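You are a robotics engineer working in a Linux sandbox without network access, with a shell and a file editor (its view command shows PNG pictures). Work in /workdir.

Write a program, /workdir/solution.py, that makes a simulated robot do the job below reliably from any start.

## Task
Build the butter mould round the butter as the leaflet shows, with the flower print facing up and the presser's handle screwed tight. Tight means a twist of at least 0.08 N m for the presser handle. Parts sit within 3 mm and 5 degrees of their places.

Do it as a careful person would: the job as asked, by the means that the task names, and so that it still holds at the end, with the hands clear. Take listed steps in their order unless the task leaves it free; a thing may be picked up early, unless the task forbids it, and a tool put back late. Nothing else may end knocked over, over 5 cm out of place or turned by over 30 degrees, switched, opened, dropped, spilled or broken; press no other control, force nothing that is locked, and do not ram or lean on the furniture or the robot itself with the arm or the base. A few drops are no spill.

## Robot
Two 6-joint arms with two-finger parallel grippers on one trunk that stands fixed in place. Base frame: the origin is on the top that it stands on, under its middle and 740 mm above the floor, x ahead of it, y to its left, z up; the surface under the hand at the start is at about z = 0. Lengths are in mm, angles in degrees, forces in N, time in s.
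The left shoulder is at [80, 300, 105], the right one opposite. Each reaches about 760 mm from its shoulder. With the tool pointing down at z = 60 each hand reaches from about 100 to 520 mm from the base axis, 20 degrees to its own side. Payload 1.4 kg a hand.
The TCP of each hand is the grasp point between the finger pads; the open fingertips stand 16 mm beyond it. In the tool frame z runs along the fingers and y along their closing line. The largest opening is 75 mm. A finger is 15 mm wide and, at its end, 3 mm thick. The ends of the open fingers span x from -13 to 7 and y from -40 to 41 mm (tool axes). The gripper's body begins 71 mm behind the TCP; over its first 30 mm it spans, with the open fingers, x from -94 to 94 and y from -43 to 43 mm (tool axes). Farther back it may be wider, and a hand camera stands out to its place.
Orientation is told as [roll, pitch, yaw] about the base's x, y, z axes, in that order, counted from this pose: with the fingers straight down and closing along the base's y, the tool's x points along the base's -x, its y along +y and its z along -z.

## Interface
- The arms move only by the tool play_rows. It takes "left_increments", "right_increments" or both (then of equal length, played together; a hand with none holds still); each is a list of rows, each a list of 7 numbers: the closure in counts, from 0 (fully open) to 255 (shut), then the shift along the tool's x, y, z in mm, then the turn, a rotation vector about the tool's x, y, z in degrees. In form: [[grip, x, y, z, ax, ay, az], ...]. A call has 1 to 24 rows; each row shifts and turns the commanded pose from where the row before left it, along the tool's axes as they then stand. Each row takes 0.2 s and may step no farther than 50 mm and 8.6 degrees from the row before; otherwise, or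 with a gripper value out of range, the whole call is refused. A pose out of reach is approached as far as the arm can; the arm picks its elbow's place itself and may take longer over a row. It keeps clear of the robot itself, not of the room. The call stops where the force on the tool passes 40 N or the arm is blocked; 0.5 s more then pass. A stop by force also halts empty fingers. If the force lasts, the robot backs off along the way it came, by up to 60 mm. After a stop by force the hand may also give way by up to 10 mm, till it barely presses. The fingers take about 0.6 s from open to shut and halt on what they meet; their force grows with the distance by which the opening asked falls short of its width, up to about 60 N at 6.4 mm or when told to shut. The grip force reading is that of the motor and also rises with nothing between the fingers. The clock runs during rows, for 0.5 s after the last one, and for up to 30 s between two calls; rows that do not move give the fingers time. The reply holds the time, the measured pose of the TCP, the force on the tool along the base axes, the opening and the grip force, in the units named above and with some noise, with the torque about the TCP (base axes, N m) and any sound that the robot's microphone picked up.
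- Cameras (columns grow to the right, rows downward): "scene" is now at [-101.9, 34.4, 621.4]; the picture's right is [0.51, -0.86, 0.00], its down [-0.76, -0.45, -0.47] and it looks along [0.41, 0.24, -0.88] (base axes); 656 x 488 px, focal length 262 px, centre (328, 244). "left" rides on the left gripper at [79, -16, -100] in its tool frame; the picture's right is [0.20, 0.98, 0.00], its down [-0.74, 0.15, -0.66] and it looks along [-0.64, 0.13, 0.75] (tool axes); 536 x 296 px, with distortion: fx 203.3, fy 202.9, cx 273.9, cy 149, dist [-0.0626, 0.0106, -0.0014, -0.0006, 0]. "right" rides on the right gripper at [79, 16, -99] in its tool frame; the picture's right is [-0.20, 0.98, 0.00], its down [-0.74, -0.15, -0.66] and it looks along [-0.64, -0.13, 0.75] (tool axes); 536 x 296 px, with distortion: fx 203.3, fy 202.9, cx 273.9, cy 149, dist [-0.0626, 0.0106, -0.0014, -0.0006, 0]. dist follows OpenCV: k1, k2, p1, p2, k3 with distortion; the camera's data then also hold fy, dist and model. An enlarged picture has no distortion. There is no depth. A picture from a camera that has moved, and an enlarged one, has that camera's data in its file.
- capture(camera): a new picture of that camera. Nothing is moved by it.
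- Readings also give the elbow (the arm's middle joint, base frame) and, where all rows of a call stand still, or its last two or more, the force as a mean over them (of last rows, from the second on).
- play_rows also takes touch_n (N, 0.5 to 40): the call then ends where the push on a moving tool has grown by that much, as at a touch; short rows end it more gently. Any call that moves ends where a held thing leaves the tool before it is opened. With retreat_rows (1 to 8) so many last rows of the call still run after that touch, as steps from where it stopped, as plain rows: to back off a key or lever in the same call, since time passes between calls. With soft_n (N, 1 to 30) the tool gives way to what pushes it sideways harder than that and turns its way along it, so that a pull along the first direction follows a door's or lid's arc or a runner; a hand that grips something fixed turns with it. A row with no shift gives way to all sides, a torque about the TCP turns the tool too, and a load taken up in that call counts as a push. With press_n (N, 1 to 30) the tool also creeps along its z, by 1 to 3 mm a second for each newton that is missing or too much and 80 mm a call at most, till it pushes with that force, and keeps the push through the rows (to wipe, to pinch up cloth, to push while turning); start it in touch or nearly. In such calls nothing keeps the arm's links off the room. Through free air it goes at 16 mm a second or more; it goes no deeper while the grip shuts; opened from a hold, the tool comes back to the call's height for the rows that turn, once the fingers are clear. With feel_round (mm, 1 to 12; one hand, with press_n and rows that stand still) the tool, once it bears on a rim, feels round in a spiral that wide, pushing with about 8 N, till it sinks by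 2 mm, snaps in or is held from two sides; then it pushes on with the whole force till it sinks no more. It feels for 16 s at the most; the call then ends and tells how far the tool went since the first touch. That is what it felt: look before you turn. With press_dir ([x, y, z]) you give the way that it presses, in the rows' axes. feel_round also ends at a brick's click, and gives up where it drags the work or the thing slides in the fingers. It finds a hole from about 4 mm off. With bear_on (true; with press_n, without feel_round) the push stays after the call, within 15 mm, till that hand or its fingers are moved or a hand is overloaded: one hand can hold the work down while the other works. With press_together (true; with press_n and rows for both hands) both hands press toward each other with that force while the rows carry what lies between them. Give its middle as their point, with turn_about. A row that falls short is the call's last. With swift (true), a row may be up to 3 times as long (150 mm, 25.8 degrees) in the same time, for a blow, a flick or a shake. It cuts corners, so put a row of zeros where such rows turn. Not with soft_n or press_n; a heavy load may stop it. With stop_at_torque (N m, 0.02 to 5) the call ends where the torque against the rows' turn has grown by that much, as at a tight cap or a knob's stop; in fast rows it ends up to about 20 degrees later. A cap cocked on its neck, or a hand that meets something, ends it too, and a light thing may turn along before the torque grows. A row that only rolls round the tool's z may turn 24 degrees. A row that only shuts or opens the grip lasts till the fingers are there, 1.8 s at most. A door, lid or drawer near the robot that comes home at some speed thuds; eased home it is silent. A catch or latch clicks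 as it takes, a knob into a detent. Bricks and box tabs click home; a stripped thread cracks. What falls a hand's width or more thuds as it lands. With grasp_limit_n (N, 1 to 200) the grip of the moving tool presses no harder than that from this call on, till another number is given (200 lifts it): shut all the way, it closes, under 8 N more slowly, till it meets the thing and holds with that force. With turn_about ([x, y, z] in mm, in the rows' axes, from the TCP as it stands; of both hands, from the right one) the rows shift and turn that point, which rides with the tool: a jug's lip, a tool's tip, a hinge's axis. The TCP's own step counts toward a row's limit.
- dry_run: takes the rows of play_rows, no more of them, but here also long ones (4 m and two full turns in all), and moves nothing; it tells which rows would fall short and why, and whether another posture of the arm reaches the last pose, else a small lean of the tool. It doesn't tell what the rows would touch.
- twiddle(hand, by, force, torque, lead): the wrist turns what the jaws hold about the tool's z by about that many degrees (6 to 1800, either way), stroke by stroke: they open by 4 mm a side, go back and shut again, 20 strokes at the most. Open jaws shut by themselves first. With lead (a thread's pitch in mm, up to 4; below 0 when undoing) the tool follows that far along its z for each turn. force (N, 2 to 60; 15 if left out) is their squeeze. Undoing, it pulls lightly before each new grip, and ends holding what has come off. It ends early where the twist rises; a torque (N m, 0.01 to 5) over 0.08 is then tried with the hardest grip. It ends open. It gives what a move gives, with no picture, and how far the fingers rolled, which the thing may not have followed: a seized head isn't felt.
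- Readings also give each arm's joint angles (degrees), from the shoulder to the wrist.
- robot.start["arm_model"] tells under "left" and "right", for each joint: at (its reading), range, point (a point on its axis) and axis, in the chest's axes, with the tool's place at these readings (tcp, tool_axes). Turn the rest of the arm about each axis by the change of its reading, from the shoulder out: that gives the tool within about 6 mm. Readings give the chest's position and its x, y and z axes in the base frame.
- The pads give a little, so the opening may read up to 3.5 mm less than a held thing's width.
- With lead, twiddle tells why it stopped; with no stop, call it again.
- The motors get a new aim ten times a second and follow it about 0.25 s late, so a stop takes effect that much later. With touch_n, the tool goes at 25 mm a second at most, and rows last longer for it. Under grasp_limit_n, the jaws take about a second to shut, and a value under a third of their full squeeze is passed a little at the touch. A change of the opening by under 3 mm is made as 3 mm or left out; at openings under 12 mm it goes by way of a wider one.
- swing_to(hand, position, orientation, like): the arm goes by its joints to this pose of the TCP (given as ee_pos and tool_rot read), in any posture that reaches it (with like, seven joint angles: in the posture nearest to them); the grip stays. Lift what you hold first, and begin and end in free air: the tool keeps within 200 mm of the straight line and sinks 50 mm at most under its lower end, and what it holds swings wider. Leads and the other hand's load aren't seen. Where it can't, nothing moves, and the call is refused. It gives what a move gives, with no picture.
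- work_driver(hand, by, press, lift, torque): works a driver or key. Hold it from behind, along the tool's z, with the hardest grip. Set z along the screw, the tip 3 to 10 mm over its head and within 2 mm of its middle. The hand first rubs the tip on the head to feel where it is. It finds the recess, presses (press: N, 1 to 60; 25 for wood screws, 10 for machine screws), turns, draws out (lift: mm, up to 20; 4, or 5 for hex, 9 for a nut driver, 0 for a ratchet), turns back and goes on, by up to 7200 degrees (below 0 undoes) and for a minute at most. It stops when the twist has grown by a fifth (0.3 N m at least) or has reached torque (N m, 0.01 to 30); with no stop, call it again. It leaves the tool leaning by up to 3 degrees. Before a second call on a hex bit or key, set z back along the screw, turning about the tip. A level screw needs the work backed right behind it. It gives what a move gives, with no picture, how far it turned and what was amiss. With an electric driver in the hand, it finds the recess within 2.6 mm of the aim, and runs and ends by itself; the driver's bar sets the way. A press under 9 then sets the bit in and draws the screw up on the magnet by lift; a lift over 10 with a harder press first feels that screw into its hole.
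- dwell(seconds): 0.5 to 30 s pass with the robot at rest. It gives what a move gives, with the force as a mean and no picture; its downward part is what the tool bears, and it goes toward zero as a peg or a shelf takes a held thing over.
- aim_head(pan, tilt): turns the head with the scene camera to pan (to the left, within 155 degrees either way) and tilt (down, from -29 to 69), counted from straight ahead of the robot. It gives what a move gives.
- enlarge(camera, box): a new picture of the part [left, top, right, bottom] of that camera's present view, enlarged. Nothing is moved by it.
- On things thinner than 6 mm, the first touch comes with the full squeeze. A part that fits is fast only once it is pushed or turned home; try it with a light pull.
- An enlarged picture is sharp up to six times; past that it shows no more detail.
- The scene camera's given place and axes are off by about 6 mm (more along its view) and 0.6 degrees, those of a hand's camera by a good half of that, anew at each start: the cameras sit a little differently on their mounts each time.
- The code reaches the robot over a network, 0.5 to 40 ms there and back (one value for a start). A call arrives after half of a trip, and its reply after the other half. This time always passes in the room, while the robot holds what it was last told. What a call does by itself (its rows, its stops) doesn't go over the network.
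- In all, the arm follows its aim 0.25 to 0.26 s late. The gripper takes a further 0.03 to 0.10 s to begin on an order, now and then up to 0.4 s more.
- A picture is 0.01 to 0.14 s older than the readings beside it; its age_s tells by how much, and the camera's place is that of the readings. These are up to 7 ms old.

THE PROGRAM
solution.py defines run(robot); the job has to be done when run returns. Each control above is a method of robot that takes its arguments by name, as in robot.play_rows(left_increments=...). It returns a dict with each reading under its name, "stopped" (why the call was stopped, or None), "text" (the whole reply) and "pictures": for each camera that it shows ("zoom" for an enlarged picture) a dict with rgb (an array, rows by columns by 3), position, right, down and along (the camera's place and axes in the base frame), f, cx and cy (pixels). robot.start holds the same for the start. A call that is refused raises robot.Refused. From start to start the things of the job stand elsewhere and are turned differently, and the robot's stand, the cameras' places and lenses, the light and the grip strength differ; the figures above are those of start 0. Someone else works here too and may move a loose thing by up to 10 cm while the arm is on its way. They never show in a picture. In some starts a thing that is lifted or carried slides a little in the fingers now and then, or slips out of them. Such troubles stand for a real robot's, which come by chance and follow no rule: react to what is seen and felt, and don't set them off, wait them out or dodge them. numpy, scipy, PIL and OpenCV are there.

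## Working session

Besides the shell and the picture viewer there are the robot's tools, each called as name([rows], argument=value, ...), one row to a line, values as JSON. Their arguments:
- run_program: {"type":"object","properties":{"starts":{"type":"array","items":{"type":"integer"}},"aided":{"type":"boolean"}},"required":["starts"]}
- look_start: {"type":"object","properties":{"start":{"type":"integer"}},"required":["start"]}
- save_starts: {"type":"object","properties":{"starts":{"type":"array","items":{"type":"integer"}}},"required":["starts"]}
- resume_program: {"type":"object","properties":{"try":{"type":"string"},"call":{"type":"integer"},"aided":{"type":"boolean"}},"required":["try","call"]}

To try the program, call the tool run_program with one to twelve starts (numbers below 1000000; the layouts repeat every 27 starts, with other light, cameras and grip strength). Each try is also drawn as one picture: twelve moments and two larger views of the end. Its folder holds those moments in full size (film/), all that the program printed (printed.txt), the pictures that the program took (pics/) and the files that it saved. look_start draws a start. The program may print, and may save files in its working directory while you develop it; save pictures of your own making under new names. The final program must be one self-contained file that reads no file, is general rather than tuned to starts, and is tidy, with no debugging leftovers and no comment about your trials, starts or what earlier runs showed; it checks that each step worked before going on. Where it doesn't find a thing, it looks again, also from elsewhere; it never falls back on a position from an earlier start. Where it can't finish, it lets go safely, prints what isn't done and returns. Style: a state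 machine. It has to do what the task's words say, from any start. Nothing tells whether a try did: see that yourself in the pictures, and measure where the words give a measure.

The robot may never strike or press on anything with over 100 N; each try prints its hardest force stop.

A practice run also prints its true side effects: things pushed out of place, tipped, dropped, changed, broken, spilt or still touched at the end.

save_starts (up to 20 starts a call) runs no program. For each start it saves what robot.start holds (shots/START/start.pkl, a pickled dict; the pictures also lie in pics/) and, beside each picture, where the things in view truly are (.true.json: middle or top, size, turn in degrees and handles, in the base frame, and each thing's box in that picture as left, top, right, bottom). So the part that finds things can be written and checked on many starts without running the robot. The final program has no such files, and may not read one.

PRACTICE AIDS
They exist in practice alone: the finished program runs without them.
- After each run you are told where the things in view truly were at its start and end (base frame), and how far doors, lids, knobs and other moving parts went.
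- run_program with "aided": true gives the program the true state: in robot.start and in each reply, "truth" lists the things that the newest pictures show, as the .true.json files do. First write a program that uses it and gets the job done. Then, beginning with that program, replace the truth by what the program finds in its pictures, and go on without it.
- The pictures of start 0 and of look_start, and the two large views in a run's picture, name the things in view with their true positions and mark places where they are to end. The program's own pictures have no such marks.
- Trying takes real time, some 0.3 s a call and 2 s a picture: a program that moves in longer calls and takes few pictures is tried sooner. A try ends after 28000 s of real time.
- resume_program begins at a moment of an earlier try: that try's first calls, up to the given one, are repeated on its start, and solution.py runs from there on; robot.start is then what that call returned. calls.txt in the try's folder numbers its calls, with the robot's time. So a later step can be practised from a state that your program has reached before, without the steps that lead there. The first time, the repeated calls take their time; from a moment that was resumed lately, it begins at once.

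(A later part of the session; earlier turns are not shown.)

run_program(starts=[327,328,329,330,331,332,333,334,335,336,337,338])

```text
start 327: the program ran to its end; ended at 1079 s after 822 calls; force stops 0; side effects: none; picture: runs/083_start327/film.png
truly, at the start (base frame, mm): butter mould base middle [398.0, -45.0, 18.0], turned -11.0 degrees; flower print plate middle [119.0, -172.0, 6.0], turned 173.0 degrees; chilled butter block middle [194.0, 60.0, 24.0], turned 63.0 degrees; grooved side board middle [461.0, 156.0, 46.0], turned -114.0 degrees; end board middle [358.0, 150.0, 42.0], turned -24.0 degrees; clamping yoke middle [418.0, 333.0, 21.0], turned -71.0 degrees; grooved side board middle [419.0, 175.0, 46.0], turned -114.0 degrees; end board middle [396.0, 236.0, 42.0], turned -24.0 degrees; presser plate middle [160.0, -415.0, 15.0], turned 62.0 degrees; presser handle middle [348.0, -429.0, 17.0], turned -117.0 degrees; butter saucer middle [333.0, -264.0, 6.0], turned -91.0 degrees; board rack middle [419.0, 175.0, 11.0], turned -114.0 degrees; cream crock middle [606.0, 449.0, 97.0], turned -91.0 degrees; milk setting bowl middle [573.0, -500.0, 42.0], turned -91.0 degrees; leaflet middle [655.0, -58.0, 133.0], turned -92.0 degrees
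truly, at the end (base frame, mm): butter mould base middle [398.0, -45.0, 18.0], turned -11.0 degrees; flower print plate middle [398.0, -45.0, 34.0], turned 169.0 degrees; chilled butter block middle [398.0, -45.0, 64.0], turned 169.0 degrees; grooved side board middle [391.0, -77.0, 58.0], turned 169.0 degrees; end board middle [337.0, -33.0, 62.0], turned -12.0 degrees; clamping yoke middle [316.0, -29.0, 87.0], turned 169.0 degrees; grooved side board middle [404.0, -13.0, 58.0], turned -11.0 degrees; end board middle [458.0, -57.0, 62.0], turned -11.0 degrees; clamping yoke middle [479.0, -61.0, 87.0], turned 169.0 degrees; presser plate middle [398.0, -45.0, 103.0], turned 167.0 degrees; presser handle middle [398.0, -45.0, 130.0], turned 110.0 degrees
The mould is built and its handle is tight.

start 328: the program ran to its end; ended at 1184 s after 909 calls; force stops 0; side effects: none; picture: runs/083_start328/film.png
truly, at the start (base frame, mm): butter mould base middle [300.0, -52.0, 18.0], turned -79.0 degrees; flower print plate middle [125.0, -114.0, 6.0], turned 102.0 degrees; chilled butter block middle [483.0, -107.0, 24.0], turned -139.0 degrees; grooved side board middle [380.0, 219.0, 46.0], turned -74.0 degrees; end board middle [304.0, 149.0, 42.0], turned 16.0 degrees; clamping yoke middle [14.0, 159.0, 21.0], turned 45.0 degrees; grooved side board middle [336.0, 206.0, 46.0], turned -74.0 degrees; end board middle [279.0, 239.0, 42.0], turned 16.0 degrees; clamping yoke middle [306.0, 400.0, 21.0], turned -82.0 degrees; presser plate middle [450.0, -443.0, 15.0], turned 136.0 degrees; presser handle middle [253.0, -307.0, 17.0], turned -124.0 degrees; butter saucer middle [398.0, -287.0, 6.0], turned -81.0 degrees; board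 rack middle [336.0, 206.0, 11.0], turned -74.0 degrees; cream crock middle [539.0, 464.0, 97.0], turned -81.0 degrees; milk setting bowl middle [675.0, -476.0, 42.0], turned -81.0 degrees; leaflet middle [682.0, 81.0, 133.0], turned -82.0 degrees
truly, at the end (base frame, mm): butter mould base middle [300.0, -52.0, 18.0], turned -79.0 degrees; chilled butter block middle [300.0, -52.0, 64.0], turned -79.0 degrees; grooved side board middle [268.0, -58.0, 58.0], turned 101.0 degrees; end board middle [312.0, -112.0, 62.0], turned -79.0 degrees; clamping yoke middle [315.0, -134.0, 87.0], turned -79.0 degrees; grooved side board middle [331.0, -46.0, 58.0], turned -79.0 degrees; end board middle [288.0, 9.0, 62.0], turned -79.0 degrees; clamping yoke middle [284.0, 30.0, 87.0], turned -79.0 degrees; presser plate middle [299.0, -50.0, 103.0], turned -81.0 degrees; presser handle middle [299.0, -50.0, 130.0], turned -111.0 degrees
A step has not worked: the plate is not under the hand.
A step has not worked: the butter does not sit right.
A step has not worked: the arm stopped in row 4 (right hand): the held thing left the tool.
The mould is built and its handle is tight.

start 329: the program ran to its end; ended at 1200 s after 895 calls; force stops 0; side effects: none; picture: runs/083_start329/film.png
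truly, at the start (base frame, mm): butter mould base middle [335.0, -59.0, 18.0], turned -2.0 degrees; flower print plate middle [182.0, -191.0, 6.0], turned -172.0 degrees; chilled butter block middle [438.0, -198.0, 24.0], turned -33.0 degrees; grooved side board middle [275.0, 170.0, 46.0], turned -99.0 degrees; end board middle [177.0, 138.0, 42.0], turned -9.0 degrees; clamping yoke middle [416.0, 333.0, 21.0], turned -83.0 degrees; grooved side board middle [229.0, 177.0, 46.0], turned -99.0 degrees; end board middle [191.0, 231.0, 42.0], turned -9.0 degrees; clamping yoke middle [386.0, 213.0, 21.0], turned -170.0 degrees; presser plate middle [263.0, -444.0, 15.0], turned -2.0 degrees; presser handle middle [409.0, -402.0, 17.0], turned 73.0 degrees; butter saucer middle [367.0, -286.0, 6.0], turned -85.0 degrees; board rack middle [229.0, 177.0, 11.0], turned -99.0 degrees; cream crock middle [604.0, 412.0, 97.0], turned -89.0 degrees; leaflet middle [616.0, -154.0, 133.0], turned -92.0 degrees; milk setting bowl middle [611.0, -538.0, 42.0], turned -89.0 degrees
truly, at the end (base frame, mm): butter mould base middle [334.0, -59.0, 18.0], turned -2.0 degrees; chilled butter block middle [334.0, -59.0, 64.0], turned -2.0 degrees; grooved side board middle [335.0, -27.0, 58.0], turned -2.0 degrees; end board middle [272.0, -58.0, 62.0], turned -2.0 degrees; clamping yoke middle [251.0, -56.0, 87.0], turned 178.0 degrees; grooved side board middle [333.0, -92.0, 58.0], turned 178.0 degrees; end board middle [396.0, -62.0, 62.0], turned -2.0 degrees; clamping yoke middle [417.0, -62.0, 87.0], turned 178.0 degrees; presser plate middle [333.0, -59.0, 103.0], turned -4.0 degrees; presser handle middle [333.0, -59.0, 130.0], turned 137.0 degrees
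A step has not worked: the handle has come off the stud.
The mould is built and its handle is tight.

start 330: the program ran to its end; ended at 1115 s after 895 calls; force stops 0; side effects: none; picture: runs/083_start330/film.png
truly, at the start (base frame, mm): butter mould base middle [391.0, 300.0, 18.0], turned -12.0 degrees; flower print plate middle [31.0, 143.0, 6.0], turned -149.0 degrees; chilled butter block middle [180.0, 218.0, 24.0], turned -60.0 degrees; grooved side board middle [363.0, 528.0, 46.0], turned -125.0 degrees; end board middle [261.0, 542.0, 42.0], turned -35.0 degrees; clamping yoke middle [140.0, 638.0, 21.0], turned -6.0 degrees; grooved side board middle [325.0, 554.0, 46.0], turned -125.0 degrees; end board middle [315.0, 619.0, 42.0], turned -35.0 degrees; clamping yoke middle [308.0, 703.0, 21.0], turned -108.0 degrees; presser plate middle [181.0, -155.0, 15.0], turned 21.0 degrees; presser handle middle [403.0, 104.0, 17.0], turned 97.0 degrees; milk setting bowl middle [501.0, -244.0, 42.0], turned -96.0 degrees; leaflet middle [646.0, 222.0, 133.0], turned -93.0 degrees; board rack middle [325.0, 554.0, 11.0], turned -125.0 degrees; butter saucer middle [280.0, 9.0, 6.0], turned -96.0 degrees
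truly, at the end (base frame, mm): butter mould base middle [391.0, 300.0, 18.0], turned -12.0 degrees; flower print plate middle [390.0, 299.0, 34.0], turned -12.0 degrees; chilled butter block middle [389.0, 299.0, 64.0], turned -12.0 degrees; grooved side board middle [384.0, 268.0, 58.0], turned 168.0 degrees; end board middle [331.0, 313.0, 62.0], turned -12.0 degrees; clamping yoke middle [309.0, 318.0, 87.0], turned -12.0 degrees; grooved side board middle [398.0, 331.0, 58.0], turned -12.0 degrees; end board middle [451.0, 287.0, 62.0], turned -12.0 degrees; clamping yoke middle [471.0, 282.0, 87.0], turned -12.0 degrees; presser plate middle [390.0, 300.0, 103.0], turned 166.0 degrees; presser handle middle [390.0, 300.0, 130.0], turned 63.0 degrees
A step has not worked: the butter does not sit right.
The mould is built and its handle is tight.

start 331: the program ran to its end; ended at 1184 s after 870 calls; force stops 0; side effects: none; picture: runs/083_start331/film.png
truly, at the start (base frame, mm): butter mould base middle [356.0, -161.0, 18.0], turned 18.0 degrees; flower print plate middle [172.0, -372.0, 6.0], turned 119.0 degrees; chilled butter block middle [456.0, -327.0, 24.0], turned -91.0 degrees; grooved side board middle [389.0, 65.0, 46.0], turned -104.0 degrees; end board middle [288.0, 42.0, 42.0], turned -14.0 degrees; clamping yoke middle [234.0, 316.0, 21.0], turned -160.0 degrees; grooved side board middle [344.0, 76.0, 46.0], turned -104.0 degrees; end board middle [312.0, 133.0, 42.0], turned -14.0 degrees; clamping yoke middle [165.0, 47.0, 21.0], turned 177.0 degrees; presser plate middle [157.0, -606.0, 15.0], turned 134.0 degrees; presser handle middle [370.0, -656.0, 17.0], turned -20.0 degrees; butter saucer middle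 [356.0, -454.0, 6.0], turned -85.0 degrees; cream crock middle [551.0, 285.0, 97.0], turned -85.0 degrees; board rack middle [344.0, 76.0, 11.0], turned -104.0 degrees; leaflet middle [634.0, -133.0, 133.0], turned -89.0 degrees; milk setting bowl middle [620.0, -663.0, 42.0], turned -85.0 degrees
truly, at the end (base frame, mm): butter mould base middle [356.0, -161.0, 18.0], turned 18.0 degrees; chilled butter block middle [355.0, -160.0, 64.0], turned 18.0 degrees; grooved side board middle [347.0, -130.0, 58.0], turned 18.0 degrees; end board middle [297.0, -180.0, 62.0], turned 17.0 degrees; clamping yoke middle [435.0, -136.0, 87.0], turned -163.0 degrees; grooved side board middle [366.0, -192.0, 58.0], turned -163.0 degrees; end board middle [415.0, -142.0, 62.0], turned 17.0 degrees; clamping yoke middle [277.0, -185.0, 87.0], turned -162.0 degrees; presser plate middle [355.0, -161.0, 103.0], turned -164.0 degrees; presser handle middle [355.0, -161.0, 130.0], turned -164.0 degrees
A step has not worked: the plate is not under the hand.
The mould is built and its handle is tight.

start 332: the program ran to its end; ended at 1260 s after 933 calls; force stops 0; side effects: none; picture: runs/083_start332/film.png
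truly, at the start (base frame, mm): butter mould base middle [492.0, 172.0, 18.0], turned -175.0 degrees; flower print plate middle [267.0, 42.0, 6.0], turned -102.0 degrees; chilled butter block middle [192.0, 86.0, 24.0], turned 63.0 degrees; grooved side board middle [461.0, 492.0, 46.0], turned -105.0 degrees; end board middle [360.0, 470.0, 42.0], turned -15.0 degrees; clamping yoke middle [148.0, 438.0, 21.0], turned -141.0 degrees; grooved side board middle [417.0, 504.0, 46.0], turned -105.0 degrees; end board middle [385.0, 561.0, 42.0], turned -15.0 degrees; clamping yoke middle [558.0, 560.0, 21.0], turned 168.0 degrees; presser plate middle [100.0, -71.0, 15.0], turned -11.0 degrees; presser handle middle [265.0, -203.0, 17.0], turned 8.0 degrees; milk setting bowl middle [550.0, -294.0, 42.0], turned -102.0 degrees; board rack middle [417.0, 504.0, 11.0], turned -105.0 degrees; butter saucer middle [359.0, -18.0, 6.0], turned -102.0 degrees
truly, at the end (base frame, mm): butter mould base middle [492.0, 172.0, 18.0], turned -175.0 degrees; chilled butter block middle [490.0, 172.0, 64.0], turned -173.0 degrees; grooved side board middle [489.0, 204.0, 58.0], turned 5.0 degrees; end board middle [553.0, 178.0, 62.0], turned -175.0 degrees; clamping yoke middle [409.0, 165.0, 87.0], turned -175.0 degrees; grooved side board middle [494.0, 140.0, 58.0], turned -175.0 degrees; end board middle [430.0, 167.0, 62.0], turned -175.0 degrees; clamping yoke middle [574.0, 179.0, 87.0], turned 5.0 degrees; presser plate middle [492.0, 172.0, 103.0], turned 3.0 degrees; presser handle middle [492.0, 172.0, 130.0], turned -72.0 degrees
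A step has not worked: the butter does not sit right.
The mould is built and its handle is tight.

start 333: the program ran to its end; ended at 1849 s after 1723 calls; force stops 0; side effects: none; picture: runs/083_start333/film.png
truly, at the start (base frame, mm): butter mould base middle [420.0, -217.0, 18.0], turned -89.0 degrees; flower print plate middle [280.0, -700.0, 6.0], turned 57.0 degrees; chilled butter block middle [233.0, -198.0, 24.0], turned -69.0 degrees; grooved side board middle [200.0, 59.0, 46.0], turned -52.0 degrees; end board middle [156.0, -35.0, 42.0], turned 38.0 degrees; clamping yoke middle [418.0, 142.0, 21.0], turned -174.0 degrees; grooved side board middle [163.0, 31.0, 46.0], turned -52.0 degrees; end board middle [98.0, 40.0, 42.0], turned 38.0 degrees; clamping yoke middle [316.0, 124.0, 21.0], turned -6.0 degrees; presser plate middle [177.0, -556.0, 15.0], turned -69.0 degrees; presser handle middle [390.0, -689.0, 17.0], turned 26.0 degrees; butter saucer middle [346.0, -479.0, 6.0], turned -87.0 degrees; leaflet middle [649.0, -256.0, 133.0], turned -98.0 degrees; cream crock middle [567.0, 253.0, 97.0], turned -87.0 degrees; board rack middle [163.0, 31.0, 11.0], turned -52.0 degrees
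truly, at the end (base frame, mm): butter mould base middle [420.0, -217.0, 18.0], turned -89.0 degrees; grooved side board middle [452.0, -216.0, 58.0], turned -89.0 degrees; end board middle [419.0, -155.0, 62.0], turned -89.0 degrees; clamping yoke middle [420.0, -134.0, 87.0], turned 91.0 degrees; grooved side board middle [389.0, -217.0, 58.0], turned 91.0 degrees; end board middle [422.0, -279.0, 62.0], turned -89.0 degrees; clamping yoke middle [423.0, -300.0, 87.0], turned -89.0 degrees; presser plate middle [419.0, -215.0, 103.0], turned -89.0 degrees; presser handle middle [419.0, -215.0, 135.0], turned 111.0 degrees
A step has not worked: the arm stopped in row 17 (left hand): the held thing left the tool.
A step has not worked: the handle has come off the stud.
A step has not worked: the handle is not to be found.
A step has not worked: the handle is not to be found.
A step has not worked: the handle is not to be found.
A step has not worked: a part is nowhere in sight.
A step has not worked: a part is nowhere in sight.
A step has not worked: a part is nowhere in sight.
A step has not worked: a part is nowhere in sight.
A step has not worked: a part is nowhere in sight.
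A step has not worked: a part is nowhere in sight.
A step has not worked: a part is nowhere in sight.
Not done: handle (a part is nowhere in sight).

start 334: the program ran to its end; ended at 1077 s after 880 calls; force stops 0; side effects: none; picture: runs/083_start334/film.png
truly, at the start (base frame, mm): butter mould base middle [301.0, -212.0, 18.0], turned 178.0 degrees; flower print plate middle [79.0, -611.0, 6.0], turned -68.0 degrees; chilled butter block middle [243.0, -376.0, 24.0], turned -156.0 degrees; grooved side board middle [370.0, 47.0, 46.0], turned -68.0 degrees; end board middle [302.0, -31.0, 42.0], turned 22.0 degrees; clamping yoke middle [292.0, 244.0, 21.0], turned -88.0 degrees; grooved side board middle [327.0, 30.0, 46.0], turned -68.0 degrees; end board middle [267.0, 56.0, 42.0], turned 22.0 degrees; clamping yoke middle [164.0, -77.0, 21.0], turned -134.0 degrees; presser plate middle [237.0, -694.0, 15.0], turned -92.0 degrees; presser handle middle [206.0, -542.0, 17.0], turned 12.0 degrees; leaflet middle [610.0, -365.0, 133.0], turned -91.0 degrees; butter saucer middle [335.0, -520.0, 6.0], turned -89.0 degrees; board rack middle [327.0, 30.0, 11.0], turned -68.0 degrees; cream crock middle [584.0, 203.0, 97.0], turned -89.0 degrees
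truly, at the end (base frame, mm): butter mould base middle [301.0, -212.0, 18.0], turned 178.0 degrees; chilled butter block middle [300.0, -211.0, 64.0], turned 177.0 degrees; grooved side board middle [302.0, -180.0, 58.0], turned -3.0 degrees; end board middle [239.0, -209.0, 62.0], turned -2.0 degrees; clamping yoke middle [218.0, -208.0, 87.0], turned 177.0 degrees; grooved side board middle [300.0, -244.0, 58.0], turned 177.0 degrees; end board middle [362.0, -214.0, 62.0], turned -2.0 degrees; clamping yoke middle [384.0, -216.0, 87.0], turned -3.0 degrees; presser plate middle [301.0, -212.0, 103.0], turned -4.0 degrees; presser handle middle [301.0, -212.0, 130.0], turned -124.0 degrees
A step has not worked: the plate is not under the hand.
A step has not worked: the butter does not sit right.
The mould is built and its handle is tight.

start 335: the program ran to its end; ended at 1102 s after 851 calls; force stops 0; side effects: none; picture: runs/083_start335/film.png
truly, at the start (base frame, mm): butter mould base middle [297.0, -202.0, 18.0], turned 17.0 degrees; flower print plate middle [91.0, -433.0, 6.0], turned -4.0 degrees; chilled butter block middle [359.0, -631.0, 24.0], turned -25.0 degrees; grooved side board middle [389.0, 41.0, 46.0], turned -126.0 degrees; end board middle [287.0, 57.0, 42.0], turned -36.0 degrees; clamping yoke middle [146.0, 116.0, 21.0], turned 27.0 degrees; grooved side board middle [352.0, 68.0, 46.0], turned -126.0 degrees; end board middle [342.0, 133.0, 42.0], turned -36.0 degrees; clamping yoke middle [408.0, 260.0, 21.0], turned 163.0 degrees; presser plate middle [230.0, -718.0, 15.0], turned 106.0 degrees; presser handle middle [446.0, -436.0, 17.0], turned 177.0 degrees; leaflet middle [583.0, -301.0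, 133.0], turned -89.0 degrees; butter saucer middle [347.0, -460.0, 6.0], turned -90.0 degrees; cream crock middle [604.0, 260.0, 97.0], turned -90.0 degrees; board rack middle [352.0, 68.0, 11.0], turned -126.0 degrees; milk setting bowl middle [591.0, -690.0, 42.0], turned -90.0 degrees
truly, at the end (base frame, mm): butter mould base middle [297.0, -202.0, 18.0], turned 17.0 degrees; chilled butter block middle [295.0, -201.0, 64.0], turned 17.0 degrees; grooved side board middle [287.0, -170.0, 58.0], turned 16.0 degrees; end board middle [237.0, -219.0, 62.0], turned 17.0 degrees; clamping yoke middle [376.0, -178.0, 87.0], turned 16.0 degrees; grooved side board middle [306.0, -232.0, 58.0], turned -164.0 degrees; end board middle [355.0, -184.0, 62.0], turned -163.0 degrees; clamping yoke middle [217.0, -225.0, 87.0], turned 16.0 degrees; presser plate middle [295.0, -201.0, 103.0], turned -165.0 degrees; presser handle middle [295.0, -201.0, 130.0], turned 69.0 degrees
A step has not worked: the butter does not sit right.
The mould is built and its handle is tight.

start 336: the program ran to its end; ended at 1176 s after 934 calls; force stops 0; side effects: none; picture: runs/083_start336/film.png
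truly, at the start (base frame, mm): butter mould base middle [394.0, 231.0, 18.0], turned -7.0 degrees; flower print plate middle [180.0, 46.0, 6.0], turned 39.0 degrees; chilled butter block middle [411.0, 69.0, 24.0], turned -1.0 degrees; grooved side board middle [359.0, 425.0, 46.0], turned -111.0 degrees; end board middle [256.0, 414.0, 42.0], turned -21.0 degrees; clamping yoke middle [105.0, 547.0, 21.0], turned -92.0 degrees; grooved side board middle [316.0, 442.0, 46.0], turned -111.0 degrees; end board middle [289.0, 502.0, 42.0], turned -21.0 degrees; clamping yoke middle [140.0, 446.0, 21.0], turned -5.0 degrees; presser plate middle [155.0, -186.0, 15.0], turned 118.0 degrees; presser handle middle [274.0, -268.0, 17.0], turned -138.0 degrees; milk setting bowl middle [582.0, -293.0, 42.0], turned -92.0 degrees; board rack middle [316.0, 442.0, 11.0], turned -111.0 degrees; butter saucer middle [345.0, -55.0, 6.0], turned -92.0 degrees; cream crock middle [624.0, 656.0, 97.0], turned -92.0 degrees
truly, at the end (base frame, mm): butter mould base middle [394.0, 232.0, 18.0], turned -7.0 degrees; grooved side board middle [398.0, 264.0, 58.0], turned -7.0 degrees; end board middle [455.0, 225.0, 62.0], turned 173.0 degrees; clamping yoke middle [311.0, 242.0, 87.0], turned 173.0 degrees; grooved side board middle [389.0, 200.0, 58.0], turned 173.0 degrees; end board middle [332.0, 239.0, 62.0], turned 173.0 degrees; clamping yoke middle [476.0, 222.0, 87.0], turned -7.0 degrees; presser plate middle [393.0, 232.0, 103.0], turned 171.0 degrees; presser handle middle [393.0, 232.0, 130.0], turned -172.0 degrees
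The mould is built and its handle is tight.

start 337: the program ran to its end; ended at 1046 s after 771 calls; force stops 0; side effects: none; picture: runs/083_start337/film.png
truly, at the start (base frame, mm): butter mould base middle [441.0, -189.0, 18.0], turned 176.0 degrees; flower print plate middle [163.0, -484.0, 6.0], turned -93.0 degrees; chilled butter block middle [339.0, -558.0, 24.0], turned -69.0 degrees; grooved side board middle [288.0, 6.0, 46.0], turned -88.0 degrees; end board middle [198.0, -45.0, 42.0], turned 2.0 degrees; clamping yoke middle [385.0, 126.0, 21.0], turned -122.0 degrees; grooved side board middle [242.0, 4.0, 46.0], turned -88.0 degrees; end board middle [194.0, 49.0, 42.0], turned 2.0 degrees; clamping yoke middle [436.0, -4.0, 21.0], turned -127.0 degrees; presser plate middle [462.0, -694.0, 15.0], turned -171.0 degrees; presser handle middle [289.0, -388.0, 17.0], turned -32.0 degrees; cream crock middle [517.0, 284.0, 97.0], turned -76.0 degrees; butter saucer middle [443.0, -477.0, 6.0], turned -76.0 degrees; board rack middle [242.0, 4.0, 11.0], turned -88.0 degrees; leaflet middle [706.0, -142.0, 133.0], turned -75.0 degrees
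truly, at the end (base frame, mm): butter mould base middle [441.0, -189.0, 18.0], turned 176.0 degrees; chilled butter block middle [442.0, -189.0, 64.0], turned -4.0 degrees; grooved side board middle [444.0, -157.0, 58.0], turned -5.0 degrees; end board middle [503.0, -194.0, 62.0], turned -5.0 degrees; clamping yoke middle [524.0, -196.0, 87.0], turned -5.0 degrees; grooved side board middle [438.0, -221.0, 58.0], turned 175.0 degrees; end board middle [380.0, -184.0, 62.0], turned -5.0 degrees; clamping yoke middle [359.0, -182.0, 87.0], turned -5.0 degrees; presser plate middle [441.0, -189.0, 103.0], turned 174.0 degrees; presser handle middle [441.0, -189.0, 130.0], turned 100.0 degrees
The mould is built and its handle is tight.

start 338: the program ran to its end; ended at 1199 s after 943 calls; force stops 0; side effects: none; picture: runs/083_start338/film.png
truly, at the start (base frame, mm): butter mould base middle [437.0, -196.0, 18.0], turned -98.0 degrees; flower print plate middle [155.0, -169.0, 6.0], turned 27.0 degrees; chilled butter block middle [129.0, -476.0, 24.0], turned 40.0 degrees; grooved side board middle [343.0, 79.0, 46.0], turned -86.0 degrees; end board middle [254.0, 26.0, 42.0], turned 4.0 degrees; clamping yoke middle [166.0, 204.0, 21.0], turned 170.0 degrees; grooved side board middle [297.0, 76.0, 46.0], turned -86.0 degrees; end board middle [248.0, 119.0, 42.0], turned 4.0 degrees; clamping yoke middle [261.0, 307.0, 21.0], turned -121.0 degrees; presser plate middle [200.0, -672.0, 15.0], turned -131.0 degrees; presser handle middle [312.0, -591.0, 17.0], turned -149.0 degrees; butter saucer middle [342.0, -439.0, 6.0], turned -90.0 degrees; cream crock middle [598.0, 280.0, 97.0], turned -90.0 degrees; board rack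 middle [297.0, 76.0, 11.0], turned -86.0 degrees; leaflet middle [656.0, -126.0, 133.0], turned -92.0 degrees; milk setting bowl middle [587.0, -670.0, 42.0], turned -90.0 degrees
truly, at the end (base frame, mm): butter mould base middle [437.0, -196.0, 18.0], turned -98.0 degrees; grooved side board middle [405.0, -191.0, 58.0], turned 81.0 degrees; end board middle [446.0, -136.0, 62.0], turned -99.0 degrees; clamping yoke middle [425.0, -279.0, 87.0], turned 81.0 degrees; grooved side board middle [469.0, -201.0, 58.0], turned -99.0 degrees; end board middle [428.0, -257.0, 62.0], turned -99.0 degrees; clamping yoke middle [450.0, -115.0, 87.0], turned 81.0 degrees; presser plate middle [437.0, -196.0, 103.0], turned 80.0 degrees; presser handle middle [437.0, -196.0, 130.0], turned 49.0 degrees
A step has not worked: the butter is not under the hand.
A step has not worked: the arm stopped in row 4 (right hand): the held thing left the tool.
The mould is built and its handle is tight.
```

```bash
cd /workdir; ls runs/083_start333; cat runs/083_start333/printed.txt; wc -l runs/083_start333/calls.txt; ls runs/083_start333/pics | wc -l; df -h /workdir | tail -1
```

```text
calls.txt
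film
film.png
pics
printed.txt
solution.py
A step has not worked: the arm stopped in row 17 (left hand): the held thing left the tool.
A step has not worked: the handle has come off the stud.
A step has not worked: the handle is not to be found.
A step has not worked: the handle is not to be found.
A step has not worked: the handle is not to be found.
A step has not worked: a part is nowhere in sight.
A step has not worked: a part is nowhere in sight.
A step has not worked: a part is nowhere in sight.
A step has not worked: a part is nowhere in sight.
A step has not worked: a part is nowhere in sight.
A step has not worked: a part is nowhere in sight.
A step has not worked: a part is nowhere in sight.
Not done: handle (a part is nowhere in sight).
1723 runs/083_start333/calls.txt
2400
/dev/vda        252G  7.4G   74G   9% /
```

```bash
cd /workdir; wc -l src/*.py
```

```text
   149 src/arm.py
    49 src/explore_lib.py
   411 src/eyes.py
   124 src/find.py
    86 src/harness.py
    12 src/head.py
   594 src/job.py
   110 src/kin.py
   106 src/parts.py
   385 src/plan.py
   138 src/rummage.py
   181 src/shape.py
   194 src/vision.py
   160 src/world.py
    40 src/x1.py
    40 src/x2.py
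    22 src/x3.py
  2801 total
067-072 grip experiments: fingers OVERSHOOT (can crush butter) iff frac(|start reading - asked|) in 0.1..0.5; frac ~0.78 is always gentle (150/150, static 11 N harmless)
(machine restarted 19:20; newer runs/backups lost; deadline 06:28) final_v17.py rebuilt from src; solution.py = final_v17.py
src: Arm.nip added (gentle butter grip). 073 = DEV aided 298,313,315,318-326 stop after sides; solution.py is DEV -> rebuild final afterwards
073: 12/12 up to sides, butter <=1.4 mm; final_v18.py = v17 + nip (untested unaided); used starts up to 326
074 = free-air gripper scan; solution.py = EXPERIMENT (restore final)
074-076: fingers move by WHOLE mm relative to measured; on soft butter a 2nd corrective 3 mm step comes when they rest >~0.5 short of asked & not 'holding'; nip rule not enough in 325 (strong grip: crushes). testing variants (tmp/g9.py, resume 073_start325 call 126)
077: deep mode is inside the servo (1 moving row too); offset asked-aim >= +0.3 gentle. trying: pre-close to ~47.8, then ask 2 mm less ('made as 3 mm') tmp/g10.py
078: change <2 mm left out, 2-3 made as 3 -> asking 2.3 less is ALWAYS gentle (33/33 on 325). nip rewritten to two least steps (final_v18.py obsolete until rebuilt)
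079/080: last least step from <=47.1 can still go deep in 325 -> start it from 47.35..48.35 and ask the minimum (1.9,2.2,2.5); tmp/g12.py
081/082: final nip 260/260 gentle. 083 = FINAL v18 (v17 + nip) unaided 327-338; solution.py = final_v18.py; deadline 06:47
```

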